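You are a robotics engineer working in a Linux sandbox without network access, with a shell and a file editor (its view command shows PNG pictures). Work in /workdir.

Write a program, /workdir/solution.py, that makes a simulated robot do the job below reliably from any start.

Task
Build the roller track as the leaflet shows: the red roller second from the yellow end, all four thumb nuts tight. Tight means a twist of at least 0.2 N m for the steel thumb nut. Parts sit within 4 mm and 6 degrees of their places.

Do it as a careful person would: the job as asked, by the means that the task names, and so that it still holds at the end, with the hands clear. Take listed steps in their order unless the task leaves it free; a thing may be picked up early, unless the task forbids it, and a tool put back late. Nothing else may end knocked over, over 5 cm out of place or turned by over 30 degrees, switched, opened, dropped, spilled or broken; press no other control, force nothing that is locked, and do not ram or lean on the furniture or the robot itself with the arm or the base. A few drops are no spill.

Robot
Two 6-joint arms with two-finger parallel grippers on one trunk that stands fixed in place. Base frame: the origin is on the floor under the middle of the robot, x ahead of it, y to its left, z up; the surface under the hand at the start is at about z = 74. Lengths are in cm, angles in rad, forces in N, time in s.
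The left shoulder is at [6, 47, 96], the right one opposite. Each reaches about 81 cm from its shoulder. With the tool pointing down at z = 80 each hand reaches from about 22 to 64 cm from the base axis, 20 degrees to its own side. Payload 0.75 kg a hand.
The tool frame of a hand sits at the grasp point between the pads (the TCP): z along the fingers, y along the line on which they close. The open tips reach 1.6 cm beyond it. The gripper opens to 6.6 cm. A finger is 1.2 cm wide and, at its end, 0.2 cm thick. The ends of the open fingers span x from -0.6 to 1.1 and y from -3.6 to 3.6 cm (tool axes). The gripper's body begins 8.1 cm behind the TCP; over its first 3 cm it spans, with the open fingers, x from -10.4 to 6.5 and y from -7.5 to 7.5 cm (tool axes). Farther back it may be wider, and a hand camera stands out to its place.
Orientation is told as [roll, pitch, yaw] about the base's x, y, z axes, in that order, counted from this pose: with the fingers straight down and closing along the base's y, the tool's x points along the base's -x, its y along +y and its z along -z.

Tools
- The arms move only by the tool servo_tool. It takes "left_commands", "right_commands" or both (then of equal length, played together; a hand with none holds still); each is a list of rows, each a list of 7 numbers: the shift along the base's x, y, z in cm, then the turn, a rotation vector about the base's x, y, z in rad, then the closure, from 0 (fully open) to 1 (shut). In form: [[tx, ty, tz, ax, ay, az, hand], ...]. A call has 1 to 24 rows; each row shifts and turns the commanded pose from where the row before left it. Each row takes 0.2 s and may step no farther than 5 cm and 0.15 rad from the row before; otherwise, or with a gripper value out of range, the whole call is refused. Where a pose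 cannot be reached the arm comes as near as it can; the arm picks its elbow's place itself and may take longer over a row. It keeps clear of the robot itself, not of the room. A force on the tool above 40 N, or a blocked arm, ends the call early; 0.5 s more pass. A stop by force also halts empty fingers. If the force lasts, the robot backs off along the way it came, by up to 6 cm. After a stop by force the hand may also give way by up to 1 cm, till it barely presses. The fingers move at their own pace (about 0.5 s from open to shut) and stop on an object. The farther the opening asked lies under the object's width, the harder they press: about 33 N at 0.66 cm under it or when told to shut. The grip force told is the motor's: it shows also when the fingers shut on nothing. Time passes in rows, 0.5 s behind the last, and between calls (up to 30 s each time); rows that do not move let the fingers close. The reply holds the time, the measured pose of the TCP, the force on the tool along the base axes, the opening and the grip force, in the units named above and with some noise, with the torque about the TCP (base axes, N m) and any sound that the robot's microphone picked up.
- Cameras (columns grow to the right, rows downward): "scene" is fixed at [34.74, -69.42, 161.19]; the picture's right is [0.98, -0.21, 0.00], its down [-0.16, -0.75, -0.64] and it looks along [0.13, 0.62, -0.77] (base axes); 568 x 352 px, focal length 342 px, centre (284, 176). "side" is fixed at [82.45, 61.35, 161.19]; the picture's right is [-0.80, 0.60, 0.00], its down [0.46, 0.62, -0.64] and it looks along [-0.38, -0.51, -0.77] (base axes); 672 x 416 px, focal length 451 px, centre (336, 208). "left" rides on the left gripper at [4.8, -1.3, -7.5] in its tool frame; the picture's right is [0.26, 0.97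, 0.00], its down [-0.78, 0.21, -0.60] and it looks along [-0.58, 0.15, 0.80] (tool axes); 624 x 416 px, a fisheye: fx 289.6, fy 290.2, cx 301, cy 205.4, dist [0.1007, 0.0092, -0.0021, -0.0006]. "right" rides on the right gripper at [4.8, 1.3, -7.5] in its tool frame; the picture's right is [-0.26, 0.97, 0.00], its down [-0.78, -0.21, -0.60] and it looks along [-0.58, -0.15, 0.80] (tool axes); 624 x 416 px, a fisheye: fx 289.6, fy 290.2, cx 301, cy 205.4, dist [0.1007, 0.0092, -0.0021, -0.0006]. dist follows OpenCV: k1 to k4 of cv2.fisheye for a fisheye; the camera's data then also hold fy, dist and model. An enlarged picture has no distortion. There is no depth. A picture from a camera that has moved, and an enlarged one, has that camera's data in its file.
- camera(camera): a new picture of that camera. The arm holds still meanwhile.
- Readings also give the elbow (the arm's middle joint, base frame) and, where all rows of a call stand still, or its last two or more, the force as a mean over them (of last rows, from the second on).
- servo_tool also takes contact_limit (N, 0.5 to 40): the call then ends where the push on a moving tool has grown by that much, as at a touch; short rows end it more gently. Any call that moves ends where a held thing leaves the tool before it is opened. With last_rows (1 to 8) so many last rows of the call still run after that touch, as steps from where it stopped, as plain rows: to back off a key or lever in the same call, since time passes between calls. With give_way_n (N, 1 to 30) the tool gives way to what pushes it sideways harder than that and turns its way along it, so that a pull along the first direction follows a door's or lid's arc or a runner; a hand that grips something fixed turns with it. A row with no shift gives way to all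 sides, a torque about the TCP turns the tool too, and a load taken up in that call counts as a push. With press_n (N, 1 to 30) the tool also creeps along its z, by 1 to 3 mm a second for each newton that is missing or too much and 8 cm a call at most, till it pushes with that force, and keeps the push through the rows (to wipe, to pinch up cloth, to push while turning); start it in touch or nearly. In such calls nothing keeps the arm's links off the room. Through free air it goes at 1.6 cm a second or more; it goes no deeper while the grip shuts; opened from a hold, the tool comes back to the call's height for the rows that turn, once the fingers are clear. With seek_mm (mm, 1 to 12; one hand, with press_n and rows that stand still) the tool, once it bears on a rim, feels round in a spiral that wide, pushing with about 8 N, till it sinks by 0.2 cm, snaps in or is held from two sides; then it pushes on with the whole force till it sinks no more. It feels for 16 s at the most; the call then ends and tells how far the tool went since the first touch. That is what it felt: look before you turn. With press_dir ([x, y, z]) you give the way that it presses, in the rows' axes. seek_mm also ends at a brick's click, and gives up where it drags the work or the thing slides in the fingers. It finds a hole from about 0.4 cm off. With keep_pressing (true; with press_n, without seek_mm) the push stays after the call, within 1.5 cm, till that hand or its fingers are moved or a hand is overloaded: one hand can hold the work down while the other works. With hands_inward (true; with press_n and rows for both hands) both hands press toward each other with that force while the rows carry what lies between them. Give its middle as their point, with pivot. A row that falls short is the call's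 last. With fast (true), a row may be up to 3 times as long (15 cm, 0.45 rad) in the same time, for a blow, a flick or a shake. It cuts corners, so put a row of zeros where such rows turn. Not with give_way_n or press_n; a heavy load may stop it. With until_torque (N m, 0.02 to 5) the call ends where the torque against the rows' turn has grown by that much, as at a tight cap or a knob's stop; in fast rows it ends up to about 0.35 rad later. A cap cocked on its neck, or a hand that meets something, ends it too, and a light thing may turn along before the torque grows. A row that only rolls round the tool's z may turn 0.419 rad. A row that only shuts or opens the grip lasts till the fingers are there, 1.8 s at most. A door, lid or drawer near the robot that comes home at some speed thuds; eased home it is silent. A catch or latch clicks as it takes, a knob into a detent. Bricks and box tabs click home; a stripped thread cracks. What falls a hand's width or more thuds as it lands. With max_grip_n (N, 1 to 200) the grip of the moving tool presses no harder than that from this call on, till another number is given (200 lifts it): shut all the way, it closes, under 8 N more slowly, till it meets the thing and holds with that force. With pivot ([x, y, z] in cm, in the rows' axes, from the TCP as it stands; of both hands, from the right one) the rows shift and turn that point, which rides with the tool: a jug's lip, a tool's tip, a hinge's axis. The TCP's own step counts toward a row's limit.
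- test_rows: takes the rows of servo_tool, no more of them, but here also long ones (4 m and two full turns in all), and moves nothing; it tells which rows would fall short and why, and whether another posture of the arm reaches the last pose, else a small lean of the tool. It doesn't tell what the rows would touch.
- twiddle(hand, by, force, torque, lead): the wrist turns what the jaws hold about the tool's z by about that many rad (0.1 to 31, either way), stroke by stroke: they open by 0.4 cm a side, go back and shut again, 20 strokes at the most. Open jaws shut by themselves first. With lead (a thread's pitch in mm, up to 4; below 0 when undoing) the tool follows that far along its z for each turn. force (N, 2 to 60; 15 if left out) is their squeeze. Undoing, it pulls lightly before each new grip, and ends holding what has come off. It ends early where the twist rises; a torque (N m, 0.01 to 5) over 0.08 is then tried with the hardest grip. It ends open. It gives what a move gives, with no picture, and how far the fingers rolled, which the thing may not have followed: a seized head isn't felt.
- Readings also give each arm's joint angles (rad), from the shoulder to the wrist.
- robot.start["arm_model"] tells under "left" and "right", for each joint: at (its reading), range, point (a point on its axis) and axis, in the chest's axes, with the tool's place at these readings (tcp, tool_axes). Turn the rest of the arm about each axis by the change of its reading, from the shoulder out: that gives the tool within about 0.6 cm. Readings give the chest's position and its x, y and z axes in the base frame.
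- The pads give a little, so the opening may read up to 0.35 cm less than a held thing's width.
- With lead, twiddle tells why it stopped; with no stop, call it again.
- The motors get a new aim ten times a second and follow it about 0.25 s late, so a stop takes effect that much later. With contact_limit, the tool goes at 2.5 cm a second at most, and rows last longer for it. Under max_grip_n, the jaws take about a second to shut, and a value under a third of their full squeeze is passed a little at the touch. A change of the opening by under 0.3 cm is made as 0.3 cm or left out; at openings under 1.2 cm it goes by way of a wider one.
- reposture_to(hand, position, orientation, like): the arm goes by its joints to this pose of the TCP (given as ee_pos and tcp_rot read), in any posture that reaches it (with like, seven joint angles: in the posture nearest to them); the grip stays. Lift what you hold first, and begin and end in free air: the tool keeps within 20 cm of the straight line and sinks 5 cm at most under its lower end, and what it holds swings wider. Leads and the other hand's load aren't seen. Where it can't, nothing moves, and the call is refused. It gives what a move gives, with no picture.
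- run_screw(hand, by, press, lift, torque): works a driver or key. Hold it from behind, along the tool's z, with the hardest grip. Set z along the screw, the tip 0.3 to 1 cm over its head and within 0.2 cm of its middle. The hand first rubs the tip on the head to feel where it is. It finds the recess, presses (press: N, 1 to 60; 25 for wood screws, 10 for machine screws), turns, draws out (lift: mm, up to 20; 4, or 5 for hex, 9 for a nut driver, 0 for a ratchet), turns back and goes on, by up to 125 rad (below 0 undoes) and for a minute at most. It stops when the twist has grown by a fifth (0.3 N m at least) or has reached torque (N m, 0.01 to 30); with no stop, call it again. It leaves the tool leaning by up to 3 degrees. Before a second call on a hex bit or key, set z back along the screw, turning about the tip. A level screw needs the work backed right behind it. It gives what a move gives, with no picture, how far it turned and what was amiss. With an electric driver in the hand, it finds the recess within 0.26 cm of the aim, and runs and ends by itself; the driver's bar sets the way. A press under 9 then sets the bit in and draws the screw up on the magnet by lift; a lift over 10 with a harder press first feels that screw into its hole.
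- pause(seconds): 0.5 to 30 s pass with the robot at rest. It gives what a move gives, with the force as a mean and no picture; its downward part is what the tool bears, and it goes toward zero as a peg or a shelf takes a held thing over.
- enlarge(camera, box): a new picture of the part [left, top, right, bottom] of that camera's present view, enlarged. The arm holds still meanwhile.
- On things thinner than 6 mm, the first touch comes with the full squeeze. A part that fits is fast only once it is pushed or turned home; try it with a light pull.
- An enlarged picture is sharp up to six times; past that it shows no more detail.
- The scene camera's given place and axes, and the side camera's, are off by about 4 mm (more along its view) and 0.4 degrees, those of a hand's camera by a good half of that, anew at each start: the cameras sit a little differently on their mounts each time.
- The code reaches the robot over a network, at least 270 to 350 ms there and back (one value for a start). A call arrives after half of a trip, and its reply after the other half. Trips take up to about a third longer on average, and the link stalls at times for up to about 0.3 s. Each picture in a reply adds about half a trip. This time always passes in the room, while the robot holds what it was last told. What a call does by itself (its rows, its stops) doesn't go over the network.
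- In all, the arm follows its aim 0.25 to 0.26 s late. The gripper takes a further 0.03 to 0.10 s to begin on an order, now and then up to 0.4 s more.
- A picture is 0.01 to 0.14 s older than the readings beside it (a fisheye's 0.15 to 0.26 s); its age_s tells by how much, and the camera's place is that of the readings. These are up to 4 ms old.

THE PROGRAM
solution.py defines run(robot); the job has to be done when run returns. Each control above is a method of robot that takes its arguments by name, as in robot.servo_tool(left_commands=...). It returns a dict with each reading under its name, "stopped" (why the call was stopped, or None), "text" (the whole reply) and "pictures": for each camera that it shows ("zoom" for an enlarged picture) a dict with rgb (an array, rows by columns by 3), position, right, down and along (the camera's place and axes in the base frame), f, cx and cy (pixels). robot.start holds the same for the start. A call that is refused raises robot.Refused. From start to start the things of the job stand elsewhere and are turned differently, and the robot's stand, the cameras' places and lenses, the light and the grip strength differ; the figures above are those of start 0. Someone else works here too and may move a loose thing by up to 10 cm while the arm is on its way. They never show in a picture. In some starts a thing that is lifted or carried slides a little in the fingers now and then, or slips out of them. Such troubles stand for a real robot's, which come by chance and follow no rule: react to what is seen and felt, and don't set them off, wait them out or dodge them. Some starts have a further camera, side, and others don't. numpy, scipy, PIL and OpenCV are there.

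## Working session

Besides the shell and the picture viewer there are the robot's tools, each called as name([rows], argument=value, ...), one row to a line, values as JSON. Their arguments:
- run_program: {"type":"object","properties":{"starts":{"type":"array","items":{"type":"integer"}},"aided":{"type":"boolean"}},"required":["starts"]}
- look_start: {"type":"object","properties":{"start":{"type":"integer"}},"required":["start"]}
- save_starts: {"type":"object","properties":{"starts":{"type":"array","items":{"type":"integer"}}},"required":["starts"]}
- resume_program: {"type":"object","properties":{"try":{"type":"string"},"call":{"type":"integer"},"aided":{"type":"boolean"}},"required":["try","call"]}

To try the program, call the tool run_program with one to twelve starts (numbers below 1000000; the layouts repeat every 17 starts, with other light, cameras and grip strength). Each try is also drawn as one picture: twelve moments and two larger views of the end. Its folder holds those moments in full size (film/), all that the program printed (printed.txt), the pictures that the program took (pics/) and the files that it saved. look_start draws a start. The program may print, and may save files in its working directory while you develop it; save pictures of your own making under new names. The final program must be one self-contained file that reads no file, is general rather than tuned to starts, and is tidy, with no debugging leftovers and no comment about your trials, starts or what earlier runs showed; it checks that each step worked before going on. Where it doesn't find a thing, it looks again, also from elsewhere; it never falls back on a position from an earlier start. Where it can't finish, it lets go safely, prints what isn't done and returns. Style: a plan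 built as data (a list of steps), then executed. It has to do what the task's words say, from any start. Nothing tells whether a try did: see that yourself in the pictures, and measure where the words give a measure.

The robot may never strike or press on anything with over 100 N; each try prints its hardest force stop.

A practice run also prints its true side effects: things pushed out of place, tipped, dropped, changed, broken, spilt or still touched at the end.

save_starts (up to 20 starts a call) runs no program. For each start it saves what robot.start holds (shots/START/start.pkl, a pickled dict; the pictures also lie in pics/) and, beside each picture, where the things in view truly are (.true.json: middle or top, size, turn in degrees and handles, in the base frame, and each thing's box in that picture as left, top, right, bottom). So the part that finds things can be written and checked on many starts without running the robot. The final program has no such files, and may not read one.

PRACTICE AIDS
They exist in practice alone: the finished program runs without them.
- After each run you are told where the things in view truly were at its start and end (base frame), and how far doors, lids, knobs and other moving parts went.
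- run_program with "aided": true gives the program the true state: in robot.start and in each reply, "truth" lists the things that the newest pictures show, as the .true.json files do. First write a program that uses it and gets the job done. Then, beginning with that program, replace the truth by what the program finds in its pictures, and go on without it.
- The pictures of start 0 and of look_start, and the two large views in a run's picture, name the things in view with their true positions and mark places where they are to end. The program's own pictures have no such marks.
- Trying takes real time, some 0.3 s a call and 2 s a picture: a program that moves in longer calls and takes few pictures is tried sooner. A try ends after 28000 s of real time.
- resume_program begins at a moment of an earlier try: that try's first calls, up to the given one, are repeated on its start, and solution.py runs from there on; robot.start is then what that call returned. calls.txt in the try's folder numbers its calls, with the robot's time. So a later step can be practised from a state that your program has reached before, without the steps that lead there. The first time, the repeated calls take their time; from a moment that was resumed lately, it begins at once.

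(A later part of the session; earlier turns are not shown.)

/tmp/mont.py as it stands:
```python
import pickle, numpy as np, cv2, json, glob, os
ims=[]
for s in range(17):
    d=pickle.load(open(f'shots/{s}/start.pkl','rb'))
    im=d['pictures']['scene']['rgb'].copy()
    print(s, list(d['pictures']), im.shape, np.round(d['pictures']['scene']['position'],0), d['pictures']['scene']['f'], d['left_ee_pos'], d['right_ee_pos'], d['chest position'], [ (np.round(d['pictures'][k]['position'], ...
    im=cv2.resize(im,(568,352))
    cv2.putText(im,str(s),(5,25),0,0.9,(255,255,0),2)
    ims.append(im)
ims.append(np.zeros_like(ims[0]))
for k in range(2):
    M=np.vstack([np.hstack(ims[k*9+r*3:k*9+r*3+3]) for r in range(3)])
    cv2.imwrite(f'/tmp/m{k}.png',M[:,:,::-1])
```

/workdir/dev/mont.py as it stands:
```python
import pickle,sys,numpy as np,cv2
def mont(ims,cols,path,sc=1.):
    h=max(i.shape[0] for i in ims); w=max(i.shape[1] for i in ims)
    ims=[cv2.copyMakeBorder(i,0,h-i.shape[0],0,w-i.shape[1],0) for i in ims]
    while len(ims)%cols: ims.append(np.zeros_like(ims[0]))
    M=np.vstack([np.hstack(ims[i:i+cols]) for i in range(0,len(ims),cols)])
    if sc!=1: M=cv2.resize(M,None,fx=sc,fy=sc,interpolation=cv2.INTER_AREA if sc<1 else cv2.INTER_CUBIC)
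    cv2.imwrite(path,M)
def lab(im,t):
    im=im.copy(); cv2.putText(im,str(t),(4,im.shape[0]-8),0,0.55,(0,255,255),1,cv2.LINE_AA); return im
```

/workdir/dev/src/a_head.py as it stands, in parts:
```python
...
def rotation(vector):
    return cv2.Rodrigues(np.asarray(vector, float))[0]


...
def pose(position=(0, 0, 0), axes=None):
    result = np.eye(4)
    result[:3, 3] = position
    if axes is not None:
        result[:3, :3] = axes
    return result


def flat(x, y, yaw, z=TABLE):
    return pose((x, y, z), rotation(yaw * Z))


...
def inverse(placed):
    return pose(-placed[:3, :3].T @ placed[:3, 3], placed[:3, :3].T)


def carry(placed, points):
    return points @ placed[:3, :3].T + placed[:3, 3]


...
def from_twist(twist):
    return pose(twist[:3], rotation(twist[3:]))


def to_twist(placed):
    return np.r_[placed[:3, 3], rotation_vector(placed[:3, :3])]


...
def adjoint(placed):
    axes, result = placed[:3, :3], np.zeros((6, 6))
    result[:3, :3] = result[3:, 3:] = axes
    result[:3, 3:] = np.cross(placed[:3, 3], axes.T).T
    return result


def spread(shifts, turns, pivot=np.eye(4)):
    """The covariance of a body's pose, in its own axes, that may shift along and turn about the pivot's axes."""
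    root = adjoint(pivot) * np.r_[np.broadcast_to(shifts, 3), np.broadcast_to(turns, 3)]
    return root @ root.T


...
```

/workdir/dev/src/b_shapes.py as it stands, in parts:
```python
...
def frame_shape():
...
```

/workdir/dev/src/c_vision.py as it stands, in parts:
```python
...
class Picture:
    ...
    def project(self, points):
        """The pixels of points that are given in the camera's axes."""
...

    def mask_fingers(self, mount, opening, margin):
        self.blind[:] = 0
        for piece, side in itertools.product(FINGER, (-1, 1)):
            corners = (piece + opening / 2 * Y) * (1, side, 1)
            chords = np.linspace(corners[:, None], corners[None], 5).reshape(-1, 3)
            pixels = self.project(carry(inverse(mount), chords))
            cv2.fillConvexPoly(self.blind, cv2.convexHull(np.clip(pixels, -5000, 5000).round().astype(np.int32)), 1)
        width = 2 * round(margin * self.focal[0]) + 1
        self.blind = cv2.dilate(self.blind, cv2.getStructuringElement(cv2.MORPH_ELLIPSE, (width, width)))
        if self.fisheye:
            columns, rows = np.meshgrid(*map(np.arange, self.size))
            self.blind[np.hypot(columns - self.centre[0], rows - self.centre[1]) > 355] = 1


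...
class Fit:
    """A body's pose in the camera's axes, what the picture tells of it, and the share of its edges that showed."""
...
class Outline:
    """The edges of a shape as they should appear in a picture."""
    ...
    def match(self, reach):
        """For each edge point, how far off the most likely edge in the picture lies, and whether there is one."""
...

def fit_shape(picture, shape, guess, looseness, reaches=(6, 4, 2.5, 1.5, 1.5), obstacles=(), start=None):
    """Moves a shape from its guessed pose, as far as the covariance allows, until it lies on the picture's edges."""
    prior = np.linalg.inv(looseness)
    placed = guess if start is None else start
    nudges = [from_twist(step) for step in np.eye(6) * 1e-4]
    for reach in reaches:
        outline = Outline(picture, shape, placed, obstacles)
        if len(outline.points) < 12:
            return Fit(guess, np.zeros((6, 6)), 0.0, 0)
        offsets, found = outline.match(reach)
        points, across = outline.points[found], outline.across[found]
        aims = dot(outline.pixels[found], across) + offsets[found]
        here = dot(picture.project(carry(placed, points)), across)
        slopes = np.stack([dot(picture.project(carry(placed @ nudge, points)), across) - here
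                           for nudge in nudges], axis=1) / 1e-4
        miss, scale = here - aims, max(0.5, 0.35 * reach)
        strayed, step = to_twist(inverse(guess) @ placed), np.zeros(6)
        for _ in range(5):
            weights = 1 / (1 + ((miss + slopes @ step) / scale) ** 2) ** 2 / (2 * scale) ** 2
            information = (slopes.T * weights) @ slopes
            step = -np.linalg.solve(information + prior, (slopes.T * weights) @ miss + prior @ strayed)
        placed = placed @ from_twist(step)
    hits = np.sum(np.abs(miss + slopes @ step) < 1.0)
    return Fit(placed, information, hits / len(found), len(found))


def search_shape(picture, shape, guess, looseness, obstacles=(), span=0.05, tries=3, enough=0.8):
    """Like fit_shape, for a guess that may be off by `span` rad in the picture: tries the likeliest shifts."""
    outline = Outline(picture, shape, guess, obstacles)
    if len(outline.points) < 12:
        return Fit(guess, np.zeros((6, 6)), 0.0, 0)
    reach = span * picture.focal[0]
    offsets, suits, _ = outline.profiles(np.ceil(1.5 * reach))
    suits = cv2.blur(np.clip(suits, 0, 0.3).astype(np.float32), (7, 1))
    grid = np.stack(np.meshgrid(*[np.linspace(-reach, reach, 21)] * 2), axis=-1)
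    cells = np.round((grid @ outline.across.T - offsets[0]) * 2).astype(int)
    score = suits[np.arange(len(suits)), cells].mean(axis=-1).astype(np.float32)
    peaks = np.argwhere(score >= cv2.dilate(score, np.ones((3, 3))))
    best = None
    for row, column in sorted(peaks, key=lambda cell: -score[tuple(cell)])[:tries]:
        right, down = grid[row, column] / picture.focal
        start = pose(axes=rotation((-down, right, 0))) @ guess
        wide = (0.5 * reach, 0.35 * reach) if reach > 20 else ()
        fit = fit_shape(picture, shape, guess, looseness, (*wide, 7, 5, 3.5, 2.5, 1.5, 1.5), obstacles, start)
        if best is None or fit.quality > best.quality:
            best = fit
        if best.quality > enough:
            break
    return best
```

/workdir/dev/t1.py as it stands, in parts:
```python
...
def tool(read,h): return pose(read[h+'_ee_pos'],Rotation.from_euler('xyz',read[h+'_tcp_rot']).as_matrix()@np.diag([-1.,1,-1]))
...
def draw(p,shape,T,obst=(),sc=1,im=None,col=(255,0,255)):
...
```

View /workdir/start0/pics/000_scene.png

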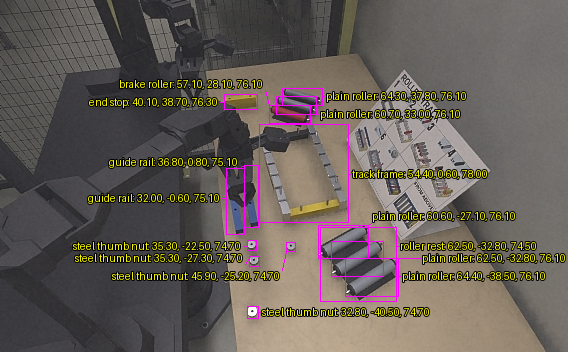

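```bash
cd /workdir/dev; cat > /tmp/q.py <<'E'
import pickle,numpy as np
st=pickle.load(open('/workdir/runs/005_start101/start.pkl','rb'))
for h in ('left','right'):
    m=st['arm_model'][h]
    for k,v in m.items(): print(h,k,v)
print([k for k in st.keys()])
print(st['truth'][0]); print(st['chest position'] if 'chest position' in st else None)
print(st['text'][:1500])
E
python /tmp/q.py
```

```text
left at [0.97424, 0.59882, 0.0, 0.99798, 0.00262, 1.56312, 0.96901]
left range [[-3.05433, 3.05433], [-1.81514, 1.22173], [0.0, 0.0], [0.03491, 3.10669], [-3.05433, 3.05433], [-1.8326, 2.19911], [-3.05433, 3.05433]]
left point [[6.0, 47.0, -4.8], [6.0, 47.0, 0.0], [6.0, 47.0, 0.0], [18.26, 28.94, 21.42], [29.5, 12.4, 20.91], [35.11, 4.13, 20.65], [34.98, 4.28, 10.18]]
left axis [[0.0, 0.0, -1.0], [0.8272, 0.5618, 0.0], [0.0, 0.0, 0.0], [0.8272, 0.5618, 0.0], [-0.5616, 0.827, 0.0259], [0.8272, 0.5619, -0.0026], [0.0124, -0.0136, 0.9998]]
left slides [False, False, False, False, False, False, False]
left tcp [34.87, 4.41, 0.68]
left tool_axes [[-0.9999, 0.0043, 0.0116], [0.0045, 0.9999, 0.0136], [-0.0116, 0.0136, -0.9998]]
right at [0.33126, 0.15464, 0.0, 1.56469, -0.00087, 1.43536, 0.32969]
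right range [[-3.05433, 3.05433], [-1.81514, 1.22173], [0.0, 0.0], [0.03491, 3.10669], [-3.05433, 3.05433], [-1.8326, 2.19911], [-3.05433, 3.05433]]
right point [[6.0, -47.0, -4.81], [6.0, -47.0, 0.0], [6.0, -47.0, 0.0], [15.93, -43.58, 28.72], [34.64, -37.15, 25.76], [43.99, -33.93, 24.28], [43.86, -33.98, 13.81]]
right axis [[0.0, 0.0, 1.0], [-0.3253, 0.9456, 0.0], [0.0, 0.0, 0.0], [-0.3253, 0.9456, 0.0], [0.9352, 0.3217, -0.148], [-0.3254, 0.9456, -0.0009], [-0.0121, -0.0051, -0.9999]]
right slides [False, False, False, False, False, False, False]
right tcp [43.76, -34.03, 4.31]
right tool_axes [[-0.9999, -0.0009, 0.0113], [-0.0009, 1.0, -0.0051], [-0.0113, -0.0051, -0.9999]]
['stopped', 'text', 'time_s', 'left_ee_pos', 'left_tcp_rot', 'left_wrist_force', 'left_ft_torque', 'left_grip_width', 'left_gripper_force', 'left_joint angles', 'left_elbow', 'right_ee_pos', 'right_tcp_rot', 'right_wrist_force', 'right_ft_torque', 'right_grip_width', 'right_gripper_force', 'right_joint angles', 'right_elbow', 'chest position', 'chest axes', 'truth', 'pictures', 'arm_model']
{'name': 'track frame', 'centre': [52.6, 2.0, 78.0], 'size': [34.0, 19.6, 8.1], 'yaw': -87.0, 'tilt': 0, 'foot_top_z': [74.0, 82.1]}
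[0.02, -0.01, 95.99]
time_s: 0.0
left_ee_pos: [34.88, 4.4, 96.65]
left_tcp_rot: [0.014, 0.012, -0.004]
left_wrist_force: [-0.2, -1.0, 0.1]
left_ft_torque: [0.0, -0.03, 0.02]
left_grip_width: 6.6
left_gripper_force: 0.1
left_joint angles: [0.974, 0.599, 0.0, 0.998, 0.002, 1.564, 0.969]
left_elbow: [18.29, 28.9, 117.39]
right_ee_pos: [43.76, -34.03, 100.32]
right_tcp_rot: [-0.005, 0.011, 0.002]
right_wrist_force: [-1.0, 0.5, -0.1]
right_ft_torque: [0.0, -0.05, -0.02]
right_grip_width: 6.6
right_gripper_force: 0.0
right_joint angles: [0.332, 0.155, 0.0, 1.564, -0.002, 1.435, 0.33]
right_elbow: [15.92, -43.59, 124.71]
chest position: [0.02, -0.01, 95.99]
chest axes: [[1.0, 0.0, 0.0], [0.0, 1.0, 0.0], [0.0, 0.0, 1.0]]
```

```bash
cd /workdir/dev; cat > k0.py <<'E'
from t1 import *
UP=np.array([5.955,0,30.0]); FORE=30.0; HAND=19.97
def chain(h,q):
    s=-SIDE[h]; T=pose((6,47*SIDE[h],96)); J=[]; fr=[]
    for ax,a,link in zip((s*Z,Y,Y,s*Z,Y,s*Z),q,((0,0,0),UP,FORE*Z,(0,0,0),(0,0,0),HAND*Z)):
        J.append((T[:3,3],T[:3,:3]@ax)); T=T@pose(axes=rotation(ax*a))@pose(link); fr.append(T)
    return T,J,fr
def ik(h,T):
    s=-SIDE[h]; w=T[:3,3]-HAND*T[:3,2]-(6,47*SIDE[h],96); U=np.linalg.norm(UP); d=np.linalg.norm(w)
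    az=np.arctan2(w[1],w[0]); el=np.arctan2(np.hypot(w[0],w[1]),w[2])
    a=np.arccos(np.clip((U*U+d*d-FORE**2)/(2*U*d),-1,1)); b=np.arccos(np.clip((FORE**2+d*d-U*U)/(2*FORE*d),-1,1))
    q1=el-a-np.arctan2(UP[0],UP[2]); q3=el+b-q1
    R=(rotation(az*Z)@rotation((q1+q3)*Y)).T@T[:3,:3]
    r=np.arctan2(R[1,2],R[0,2]); p=np.arccos(R[2,2]); y=np.arctan2(R[2,1],-R[2,0])
    return np.array([s*az,q1,q3,s*r,p,s*y])
if __name__=='__main__':
    res=pickle.load(open('/tmp/fits.pkl','rb'))
    for d in list(res)[:1]:
        for h,tag,read,cam,*_ in res[d]:
            T=tool(read,h); q=np.delete(read[h+'_joint angles'],2)
            print(h,tag,1000*(ik(h,T)-q),10*to_twist(inverse(T)@chain(h,q)[0])[:3], to_twist(inverse(T)@cam)*[1,1,1,100,100,100])
    l=pickle.load(open(d+'/log.pkl','rb'))[0]; print({k:v for k,v in l['pic'].items() if k!='rgb'})
E
python k0.py
```

```text
left frame0 [ 0.39 -0.36 -0.92 -0.59  0.65  1.44] [-0.02  0.1   0.48] [  4.68  -1.2   -7.47 -54.16 -41.77 126.26]
left frame1 [-0.86 -0.14  1.32 -2.39 -1.61  1.51] [ 0.64 -0.7  -0.31] [  4.69  -1.21  -7.48 -54.26 -41.72 126.32]
left frame2 [ 0.77 -2.19  2.11 -0.1  -1.72  0.43] [-0.28  0.3   0.58] [  4.65  -1.21  -7.48 -54.41 -41.78 126.33]
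left frame3 [-0.18 -0.52  2.79  0.2  -1.25 -0.41] [-0.26 -0.32 -0.54] [  4.66  -1.24  -7.47 -54.57 -41.74 126.29]
left frame4 [ 1.04 -0.11  1.38  0.03 -1.5   0.3 ] [-0.12  0.49 -0.33] [  4.75  -1.14  -7.5  -54.38 -41.75 126.33]
left frame5 [ 0.23 -0.57  0.99  1.31 -0.68  0.7 ] [0.29 0.26 0.01] [  4.82  -1.13  -7.44 -54.29 -41.79 126.4 ]
left frame6 [ 1.15  0.58  0.06  0.23 -0.41  1.47] [ 0.5   0.31 -0.29] [  4.84  -1.17  -7.5  -54.4  -41.86 126.37]
left frame7 [ 0.48 -0.5   1.31 -1.57 -0.19 -0.39] [ 0.01 -0.2  -0.1 ] [  4.66  -1.34  -7.49 -54.33 -41.75 126.31]
left frame8 [-0.47 -2.09  2.48 -1.26 -0.97  0.44] [0.52 0.21 0.43] [  4.72  -1.4   -7.47 -54.53 -41.83 126.23]
right frame0 [ 0.78 -0.46  2.7   0.05 -1.39  1.96] [-0.53 -0.14 -0.54] [  4.73   1.25  -7.58 -44.78 -58.11 175.77]
right frame1 [ 0.18 -2.13  4.3  -1.67 -1.73  1.31] [-0.14  0.47 -0.06] [  4.72   1.27  -7.57 -44.78 -58.13 175.91]
right frame2 [-0.16 -0.49  2.57 -0.4  -1.59  1.49] [-0.03  0.27 -0.48] [  4.71   1.25  -7.5  -45.02 -58.28 175.86]
right frame3 [-0.36 -1.05  2.57 -1.22 -1.26  0.43] [ 0.15  0.49 -0.16] [  4.74   1.25  -7.52 -44.69 -58.25 175.88]
right frame4 [-0.24  0.95  1.16 -0.27 -0.15  0.74] [-0.37  0.2  -0.8 ] [  4.79   1.24  -7.59 -44.81 -57.97 175.8 ]
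right frame5 [ 0.49 -0.28  1.25  0.06 -0.25  1.09] [ 0.12 -0.33 -0.22] [  4.78   1.22  -7.6  -44.9  -58.2  175.79]
right frame6 [ 0.15 -0.94  2.82  0.36 -3.55  1.54] [ 0.09 -0.12 -0.34] [  4.8    1.26  -7.56 -44.79 -58.09 175.82]
right frame7 [ 1.38 -2.07  3.54 -1.92 -3.04  1.04] [-0.41 -0.13  0.17] [  4.73   1.27  -7.57 -44.72 -58.19 175.84]
right frame8 [ 0.72  0.47 -3.45 -0.5   2.57  2.72] [-0.44  0.01  0.75] [  4.77   1.29  -7.58 -44.69 -58.12 175.9 ]
{'position': array([ 32.35,  26.72, 111.91]), 'right': array([-0.23,  0.96,  0.13]), 'down': array([0.97, 0.22, 0.1 ]), 'along': array([ 0.07,  0.15, -0.99]), 'f': 289.6, 'cx': 301.0, 'cy': 205.4, 'fy': 290.2, 'dist': array([ 0.1 ,  0.01, -0.  , -0.  ]), 'model': 'fisheye', 'age_s': 0.212}
```

```bash
cd /workdir/dev; cat > k1.py <<'E'
from k0 import *
import sys
def mount0(h):
    s=-SIDE[h]
    R=np.array([[-0.256*s,0.967,0],[-0.776,-0.205*s,-0.596],[-0.576,-0.153*s,0.803]]).T
    return pose((4.8,1.3*s,-7.5),Rotation.from_matrix(R).as_matrix())
def feats(h,T):
    """columns: world twists (v about origin, w) """
    q=ik(h,T); _,J,fr=chain(h,q)
    S=np.array([np.r_[np.cross(p,a),a] for p,a in J]).T
    masses=[(0.8,carry(fr[1],-0.4*UP),1),(0.32,carry(fr[2],-19*Z),2),(0.41,carry(fr[2],-5*Z),3),(0.12,carry(fr[5],-15*Z),4),(0.6,carry(fr[5],np.array([0.5,0,-9.])),5)]
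    tau=np.array([sum(np.dot(np.cross(c-p,-9.81*m*Z),a)/100 for m,c,k in masses if k>=j) for j,(p,a) in enumerate(J)])
    return q,S,tau
def build(h,T,sig):
    q,S,tau=feats(h,T)
    cam=T@mount0(h); A=adjoint(inverse(cam))
    cols=[A@S*sig['off'],A@S*tau*sig['flex'],A@adjoint(pose((6,47*SIDE[h],96)))*sig['base'],np.eye(6)*sig['mount']]
    return np.hstack(cols),A@S
SIG=dict(off=np.full(6,0.03),flex=np.array([0,.01,.01,.02,.02,.0]),base=np.array([.3,.3,.3,.005,.005,.005]),mount=np.array([.2,.2,.2,.005,.005,.005]))
def world(h,T,th,sig):
    q,S,tau=feats(h,T); t=th.reshape(4,6)
    B=pose((6,47*SIDE[h],96))
    return B@from_twist(t[2]*sig['base'])@inverse(B)@T@inverse(chain(h,q)[0])@chain(h,q+t[0]*sig['off']+t[1]*sig['flex']*tau)[0]@mount0(h)@from_twist(t[3]*sig['mount'])
def calib(views,h,W,sig=SIG,jn=0.002):
    th=np.zeros(24); fx=np.zeros(3)
    for it in range(4):
        H=np.diag(np.r_[np.ones(24),1/0.05**2,1/0.05**2,1/0.005**2]); g=H@np.r_[th,fx]; out=[]
        Wf=W@flat(*fx,z=0)
        for T,P,I in views:
            C=world(h,T,th,sig); F,AS=build(h,T,sig)
            r=to_twist(inverse(inverse(C)@Wf)@P)
            Ad=adjoint(inverse(P)); Jm=np.hstack([-Ad@F,np.eye(6)[:,[0,1,5]]])
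            N=np.linalg.inv(I+1e-6*np.eye(6))+Ad@AS@AS.T@Ad.T*jn**2+Ad@Ad.T*0+np.diag([.02]*3+[.001]*3)**2
            Ni=np.linalg.inv(N); H+=Jm.T@Ni@Jm; g-=Jm.T@Ni@r
            Cm=Wf@inverse(P); e=to_twist(inverse(C@inverse(mount0(h)))@Cm@inverse(mount0(h)))
            out.append((e,r@Ni@r,np.linalg.solve(AS,to_twist(inverse(C)@Cm))))
        d=-np.linalg.solve(H,g); th+=d[:24]; fx+=d[24:]
    return th,fx,out
if __name__=='__main__':
    res=pickle.load(open('/tmp/fits.pkl','rb')); cal={}
    for d in res:
        st=pickle.load(open(d+'/start.pkl','rb')); t=[t for t in st['truth'] if t['name']=='track frame'][0]; W=flat(*t['centre'][:2],np.radians(t['yaw']))
        for h in HANDS:
            V=[(tool(r[2],h),r[4],r[5]) for r in res[d] if r[0]==h and r[6]>0.66]
            if len(V)<2: print(d[-3:],h,'few'); continue
            th,fx,out=calib(V,h,W); t4=th.reshape(4,6); cal[d,h]=(th,W@flat(*fx,z=0))
            E=np.array([o[0] for o in out])
            print(d[-3:],h[0],len(V),'off',np.round(1000*t4[0]*SIG['off']).astype(int),'flex',np.round(1000*t4[1]*SIG['flex'])[1:5].astype(int),'base',t4[2].round(1),'mnt',t4[3].round(1),'rms mm',(10*E[:,:3].std(0)).round(1),'mrad',(1000*E[:,3:].std(0)).round(0),'chi',np.mean([o[1] for o in out]).round(1))
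    pickle.dump(cal,open('/tmp/cal.pkl','wb'))
E
python k1.py
```

```text
101 l 7 off [-27   8  -2  51  47  44] flex [0 0 4 8] base [ 1.2 -0.8 -0.1 -0.   0.1  0.2] mnt [-0.7 -0.  -0.3 -1.1 -0.6 -0.6] rms mm [0.3 0.5 0.8] mrad [5. 4. 1.] chi 5.2
101 r 5 off [ -8  -4   2  23 -13  12] flex [ 0  3 -2  3] base [ 0.2 -0.1 -0.2  0.2  0.1 -0. ] mnt [-0.4  0.6  0.7 -0.7 -0.2 -0. ] rms mm [0.3 0.1 0.6] mrad [2. 2. 1.] chi 1.1
102 l 9 off [-15  -8   1  54 -31  -4] flex [ 0  2  2 -1] base [-1.4  0.6 -0.6 -0.9  0.5  0.1] mnt [ 0.8  0.4  1.  -1.5 -0.1 -0.2] rms mm [0.3 0.3 0.3] mrad [3. 1. 2.] chi 2.1
102 r 4 off [  40    4   -2 -107   -4  -18] flex [ 1 -1  0  0] base [ 0.3  0.   0.5 -0.4 -0.3  0.2] mnt [ 0.7  1.4  0.7 -0.6 -0.3 -0.4] rms mm [0.5 0.5 0.2] mrad [1. 2. 1.] chi 1.0
103 l 9 off [ -1   5  -1  15  -6 -23] flex [-1  0  2  1] base [-0.3  0.7  0.2 -0.1  0.1  0. ] mnt [-0.4  0.5 -0.4 -0.4 -0.6 -0.2] rms mm [0.7 0.3 0.4] mrad [1. 2. 2.] chi 0.7
103 r 8 off [-21   2   2  61   1  22] flex [-1  1 -3  3] base [ 0.  -0.6 -0.   0.2  0.2 -0.1] mnt [ 0.2 -0.5 -0.5 -0.5 -0.1  0.1] rms mm [0.3 0.3 0.4] mrad [2. 1. 1.] chi 1.0
104 l 9 off [  3   9  -1 -18  29  14] flex [ 0 -3  0  1] base [ 0.6 -0.4 -0.2 -0.2  0.1 -0. ] mnt [ 0.   1.5  1.4 -0.5  0.1 -0. ] rms mm [0.1 0.3 0.3] mrad [2. 2. 1.] chi 1.1
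104 r 7 off [ -7   4   5  13  -2 -26] flex [ 0 -1  2  1] base [ 0.  -0.1  0.3 -0.1 -0.1 -0. ] mnt [ 0.9  0.2  0.1 -1.   0.6  0.1] rms mm [0.2 0.6 0.7] mrad [1. 1. 1.] chi 0.7
105 l 9 off [  5   5  -1  -6   4 -28] flex [ 0 -1  2  2] base [ 0.3  0.7  0.2  0.3 -0.5 -0. ] mnt [ 0.5  0.3 -0.1 -0.8  0.2  0.3] rms mm [0.3 0.3 0.4] mrad [3. 3. 1.] chi 1.8
105 r 8 off [ -2   3   5   9 -14 -57] flex [-1  1  1 -2] base [-0.3 -0.   0.1  0.2  0.3 -0. ] mnt [-0.7  1.9  1.6 -0.3  0.1 -0.2] rms mm [0.2 0.3 0.2] mrad [2. 2. 2.] chi 1.2
106 l 9 off [ -8  -5   7  25   7 -11] flex [ 0 -1  0  0] base [ 0.8  0.2 -0.1 -0.7  0.2  0. ] mnt [ 0.4  0.6  0.6 -0.6 -0.4 -0.3] rms mm [0.3 0.3 0.3] mrad [3. 2. 1.] chi 1.7
106 r 8 off [ -6  -6  -2  15  -8 -44] flex [ 1 -1 -5  9] base [-0.7 -0.5 -0.2 -0.1 -0.2 -0. ] mnt [-0.4  0.4  0.9 -0.5  0.5  0.1] rms mm [0.2 0.6 0.3] mrad [3. 1. 2.] chi 1.9
107 l 9 off [-21   1  -1  48  21  55] flex [0 1 1 1] base [ 0.3 -0.2  0.3 -0.4  0.3  0.1] mnt [ 0.2 -0.1 -0.6 -0.   0.8  0.2] rms mm [0.3 0.2 0.3] mrad [2. 1. 1.] chi 0.5
107 r 8 off [-23  -1  -1  69  -9 -59] flex [-1  3  0  1] base [ 0.3 -0.7 -0.   0.3  0.2 -0.1] mnt [-0.2  0.2  0.1 -0.7  0.  -0.4] rms mm [0.2 0.2 0.4] mrad [1. 1. 1.] chi 0.4
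108 l 8 off [ -2  11  -6 -23  62   3] flex [ 0 -3  4 -3] base [ 1.5 -1.2  0.7  0.1 -0.2  0. ] mnt [-0.3  0.3 -0.   0.1  0.3  0.3] rms mm [0.1 0.2 0.2] mrad [2. 2. 2.] chi 0.9
108 r 9 off [  3  -5   2 -15  18  50] flex [ 0  2 -3  2] base [ 1.5  0.6  0.3 -0.2 -0.   0. ] mnt [ 0.4  0.4  0.1 -0.3 -0.3  0. ] rms mm [0.3 0.4 0.5] mrad [3. 1. 1.] chi 1.5
109 l 4 off [ 28   6  -8 -98  21 131] flex [ 1 -2  0  0] base [ 0.2 -1.1  0.4  1.  -0.5 -0.2] mnt [-0.6 -0.5 -0.7 -1.1  0.4 -0.5] rms mm [0.6 0.6 0.6] mrad [2. 6. 0.] chi 1.9
109 r 2 off [ 26   2  -5 -63   3  14] flex [ 1 -4  0  3] base [ 0.3  0.3  0.  -0.3 -0.3  0.1] mnt [-0.2 -0.2  0.7  0.2 -0.1  0.1] rms mm [0.1 0.6 0.2] mrad [2. 0. 1.] chi 1.3
110 l 9 off [ 14  -2   5 -47  11 -16] flex [0 0 1 2] base [ 0.8 -1.  -0.3  0.1 -0.1 -0.1] mnt [ 0.1  0.2  0.5 -0.4 -0.   0.1] rms mm [0.2 0.2 0.2] mrad [2. 2. 1.] chi 1.2
110 r 9 off [  6   2  11 -19  -7  61] flex [-1  2 -4 -2] base [1.3 0.5 1.  0.1 0.2 0. ] mnt [-0.6  0.2  0.2 -0.8 -0.4  0.2] rms mm [1.  0.7 0.4] mrad [3. 4. 2.] chi 2.0
111 l 6 off [  8  -8 -11  -1 -53  54] flex [ 0  2 -1 -3] base [-3.3  0.8 -0.6  0.4 -0.6 -0. ] mnt [-0.5 -0.3  0.7 -1.   1.1  0.5] rms mm [0.5 0.4 0.2] mrad [1. 2. 1.] chi 1.7
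111 r 6 off [ 28   9   3 -88   9 -15] flex [ 0  1 -2  2] base [ 1.3  0.9  0.2 -0.4 -0.2  0.2] mnt [ 0.9  1.   0.5 -0.9 -0.5 -0.6] rms mm [0.2 0.3 0.3] mrad [3. 1. 1.] chi 1.2
112 left few
112 r 9 off [-15  10   0  25  47 -29] flex [-1 -2  1  1] base [ 1.4  0.2  0.1  0.7  0.6 -0.1] mnt [ 1.  -0.1 -0.4 -0.6  0.4 -0.1] rms mm [0.2 0.4 0.2] mrad [2. 2. 1.] chi 1.1
```

```bash
cd /workdir/dev; python - <<'E'
s=open('src/c_vision.py').read()
i=s.index('def search_shape')
s=s[:i]+'''def search_shape(picture, shape, guess, looseness, obstacles=(), draws=2500, tries=4, enough=0.75):
    """Like fit_shape, for a guess that may be far off: draws poses by the covariance and fits the likeliest."""
    outline = Outline(picture, shape, guess, obstacles)
    if len(outline.points) < 12:
        return Fit(guess, np.zeros((6, 6)), 0.0, 0)
    few = np.linspace(0, len(outline.points) - 1, min(len(outline.points), 220)).astype(int)
    slopes = pixel_slopes(picture, guess, outline.points[few]) @ np.linalg.cholesky(looseness)
    width = np.sqrt(np.mean(np.sum(slopes ** 2, axis=(1, 2))))
    if width < 2.5:
        return fit_shape(picture, shape, guess, looseness, obstacles=obstacles)
    random = np.random.default_rng(0)
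    steps = 1.3 * random.normal(size=(draws, 6))
    for blur, keep in ((max(1.5, width / 7), 40), (max(1.2, width / 14), 12), (1.0, 12)):
        pixels = outline.pixels[few] + np.einsum("pij,dj->dpi", slopes, steps)
        score = picture.edge_score(pixels, outline.across[few], outline.cue[few], blur) - 0.001 * dot(steps, steps)
        likeliest = np.argsort(-score)[:keep]
        found, places = steps[likeliest], pixels[likeliest]
        steps = np.r_[found, np.repeat(found, 400 // keep + 20, axis=0)]
        steps[keep:] += random.normal(size=steps[keep:].shape) * 0.9 * blur / width
    best, tried = None, []
    for step, place in zip(found, places):
        if len(tried) < tries and all(np.abs(place - other).mean() > 2 for other in tried):
            tried.append(place)
            start = guess @ from_twist(np.linalg.cholesky(looseness) @ step)
            fit = fit_shape(picture, shape, guess, looseness, (7, 5, 3.5, 2.5, 1.5, 1.5), obstacles, start)
            best = fit if best is None or fit.quality > best.quality else best
            if best.quality > enough:
                break
    return best
'''
s=s.replace('''def fit_shape(''','''def pixel_slopes(picture, placed, points):
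    """How the pixels of a body's points move with a twist of that body."""
    here = picture.project(carry(placed, points))
    nudged = [picture.project(carry(placed @ from_twist(step), points)) for step in np.eye(6) * 1e-4]
    return np.stack([there - here for there in nudged], axis=-1) / 1e-4


def fit_shape(''')
s=s.replace('''    nudges = [from_twist(step) for step in np.eye(6) * 1e-4]
''','')
s=s.replace('''        here = dot(picture.project(carry(placed, points)), across)
        slopes = np.stack([dot(picture.project(carry(placed @ nudge, points)), across) - here
                           for nudge in nudges], axis=1) / 1e-4
        miss, scale = here - aims, max(0.5, 0.35 * reach)
''','''        slopes = np.einsum("pij,pi->pj", pixel_slopes(picture, placed, points), across)
        miss, scale = -offsets[found], max(0.5, 0.35 * reach)
''').replace('''        aims = dot(outline.pixels[found], across) + offsets[found]
''','')
s=s.replace('''    def mask_fingers(''','''    def edge_score(self, pixels, across, cue, blur):
        """For each row of pixels, how well the picture's slopes there suit edges of these directions and cues."""
        smooth = cv2.GaussianBlur(np.log(self.rgb + 12), (0, 0), blur) * np.float32(blur)
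        pixels = pixels.astype(np.float32)
        fall = 0
        for axis in (0, 1):
            slope = cv2.Sobel(smooth, -1, 1 - axis, axis, scale=-0.3) * (self.blind == 0)[..., None]
            fall = fall + cv2.remap(slope, pixels, None, cv2.INTER_LINEAR) * across[:, axis, None].astype(np.float32)
        suits = np.where(cue.any(axis=1), np.einsum("dpc,pc->dp", fall, cue.astype(np.float32)),
                         np.abs(fall.sum(axis=2)) / 6)
        return np.clip(suits, -0.1, 0.25).mean(axis=1)

    def mask_fingers(''')
open('src/c_vision.py','w').write(s)
E
cat > t2.py <<'E'
from k1 import *
SIG2=dict(SIG,off=np.array([.02,.008,.006,.055,.03,.045]),flex=SIG['flex']*0.3)
def prior_cov(h,T):
    # waist offset goes with forearm roll
    F,_=build(h,T,SIG2); F[:,3]-=0.32*F[:,0]/0.02*0.055; F[:,0]*=0.4
    return F@F.T
if __name__=='__main__':
    F=frame_shape(); res={}; ims=[]
    for d in sorted(glob.glob('../runs/005*')):
        L=pickle.load(open(d+'/log.pkl','rb')); st=pickle.load(open(d+'/start.pkl','rb'))
        t=[t for t in st['truth'] if t['name']=='track frame'][0]; W=flat(*t['centre'][:2],np.radians(t['yaw'])); q=[]; t0=time.time()
        for l in L:
            if l['tag'].startswith('frame') or l['tag'].startswith('survey'):
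                p=pic(l); h=l['cam']; T=tool(l['read'],h); G=inverse(T@mount0(h))@W; A=adjoint(inverse(G))
                f=search_shape(p,F,G,A@prior_cov(h,T)@A.T+spread((.3,.3,.01),(.001,.001,.01)))
                q.append(f.quality); res.setdefault(d,[]).append((l['cam'],l['tag'],l['read'],p.camera,f.placed,f.information,f.quality,f.count))
                if f.quality<0.55: ims.append(lab(draw(p,F,f.placed),d[-3:]+l['tag']+' %.2f'%f.quality))
        print(d[-3:],np.array(q),round(time.time()-t0,1))
    pickle.dump(res,open('/tmp/fits.pkl','wb'))
    if ims: mont(ims[:9],3,'/tmp/a.png')
E
python t2.py
```

```text
101 [0.59 0.   0.21 0.94 0.52 0.91 0.68 0.75 0.72 0.7  0.69 0.62 0.51 0.6  0.76 0.73 0.64 0.61 0.63 0.76 0.81 0.75 0.72 0.63] 3.8
102 [0.54 0.58 0.   0.06 0.77 0.81 0.76 0.78 0.75 0.78 0.74 0.68 0.73 0.77 0.8  0.76 0.81 0.83 0.83 0.68 0.68 0.73 0.79 0.89] 3.4
103 [0.79 0.85 0.   0.75 0.84 0.71 0.69 0.73 0.72 0.77 0.71 0.76 0.78 0.76 0.88 0.79 0.77 0.76 0.77 0.68 0.68 0.71 0.87 0.91] 3.2
104 [0.92 0.   0.89 0.81 0.88 0.73 0.8  0.82 0.82 0.82 0.72 0.7  0.76 0.83 0.85 0.75 0.85 0.87 0.84 0.66 0.63 0.75 0.76 0.93] 3.3
105 [0.78 0.   0.73 0.37 0.84 0.81 0.85 0.82 0.78 0.8  0.74 0.7  0.76 0.85 0.86 0.79 0.82 0.84 0.82 0.65 0.66 0.76 0.78 0.91] 3.2
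106 [0.91 0.   0.9  0.   0.85 0.72 0.79 0.8  0.77 0.79 0.66 0.7  0.76 0.81 0.91 0.72 0.78 0.76 0.76 0.69 0.65 0.74 0.85 0.95] 3.1
107 [0.   0.8  0.64 0.83 0.86 0.78 0.73 0.77 0.76 0.77 0.78 0.75 0.75 0.79 0.83 0.85 0.81 0.82 0.82 0.72 0.65 0.72 0.81 0.93] 3.3
108 [0.   0.84 0.38 0.17 0.8  0.82 0.74 0.75 0.76 0.78 0.65 0.75 0.74 0.77 0.91 0.82 0.86 0.85 0.85 0.71 0.69 0.69 0.87 0.88] 3.3
109 [0.73 0.   0.64 0.   0.41 0.87 0.42 0.46 0.66 0.45 0.55 0.42 0.56 0.39 0.41 0.64 0.58 0.61 0.61 0.6  0.77 0.79 0.66 0.58] 3.8
110 [0.91 0.   0.91 0.39 0.85 0.83 0.79 0.84 0.85 0.84 0.66 0.72 0.76 0.83 0.75 0.8  0.79 0.8  0.8  0.7  0.67 0.72 0.86 0.92] 3.3
111 [0.   0.08 0.   0.33 0.8  0.83 0.78 0.78 0.79 0.8  0.65 0.68 0.7  0.84 0.84 0.81 0.82 0.79 0.82 0.64 0.76 0.77 0.87 0.92] 3.2
112 [0.   0.83 0.83 0.74 0.69 0.82 0.82 0.82 0.8  0.84 0.76 0.72 0.75 0.82 0.86 0.86 0.8  0.8  0.81 0.69 0.66 0.71 0.79 0.92] 3.5
```

View /tmp/a.png

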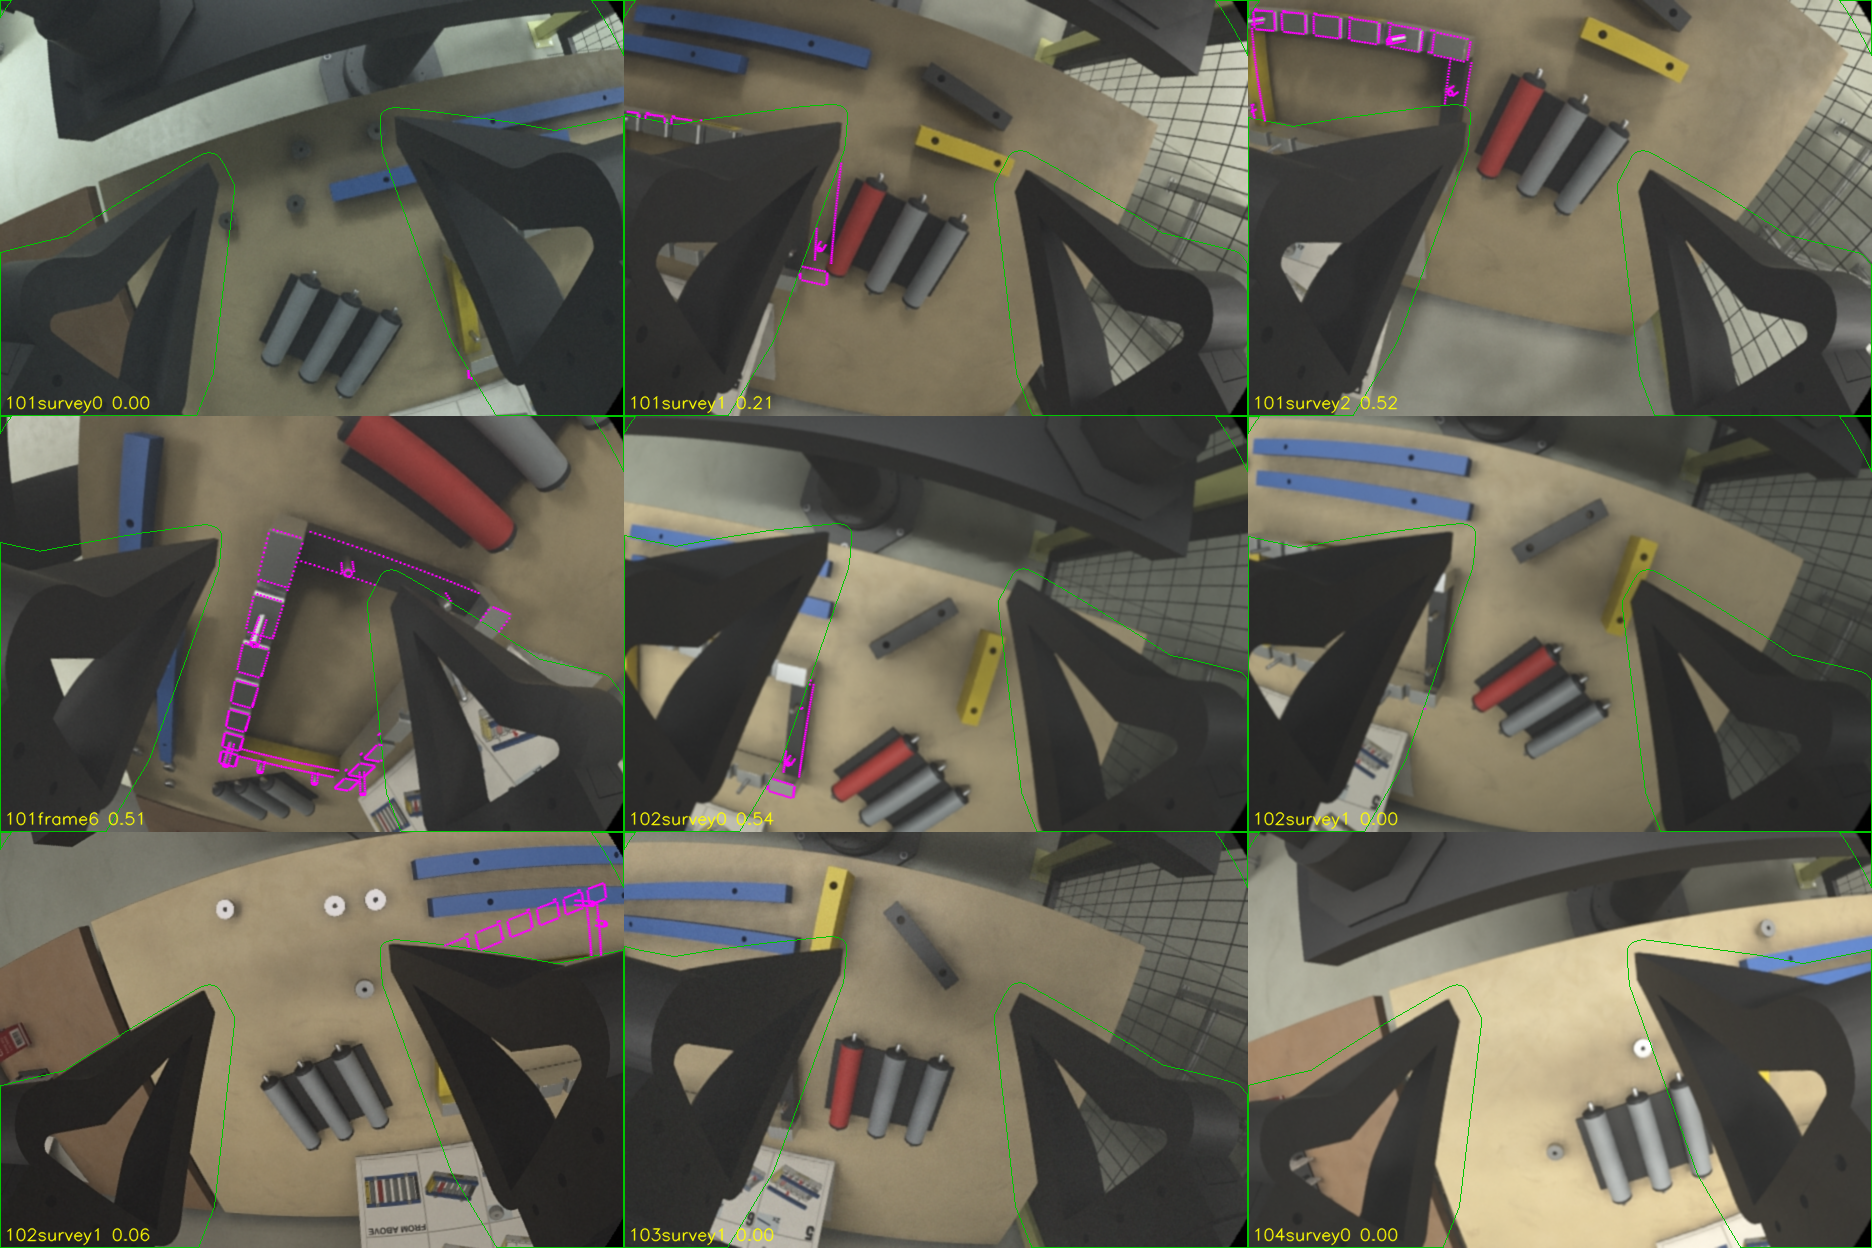

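```bash
cd /workdir/dev; cat > /tmp/q.py <<'E'
import sys; sys.path.insert(0,'.')
from t2 import *
res=pickle.load(open('/tmp/fits.pkl','rb')); d='../runs/005_start109'; L=pickle.load(open(d+'/log.pkl','rb')); F=frame_shape(); ims=[]
for i in (6,7,11,14):
    r=res[d][i]; l=[l for l in L if l['cam']==r[0] and l['tag']==r[1]][0]; p=pic(l)
    im=draw(p,None,None,sc=1.5); o=Outline(p,F,r[4],()); off,found=o.match(1.5)
    for u,f,e in zip(o.pixels,found,off): cv2.circle(im,tuple(np.round(((u+.5)*1.5-.5)*16).astype(int)),12,(0,255,0) if f and abs(e)<1 else (0,0,255) if f else (255,0,255),-1,cv2.LINE_AA,4)
    ims.append(lab(im,r[1]+' %.2f'%r[6]))
mont(ims,2,'/tmp/a.png')
E
python /tmp/q.py
```

```text
(no output)
```

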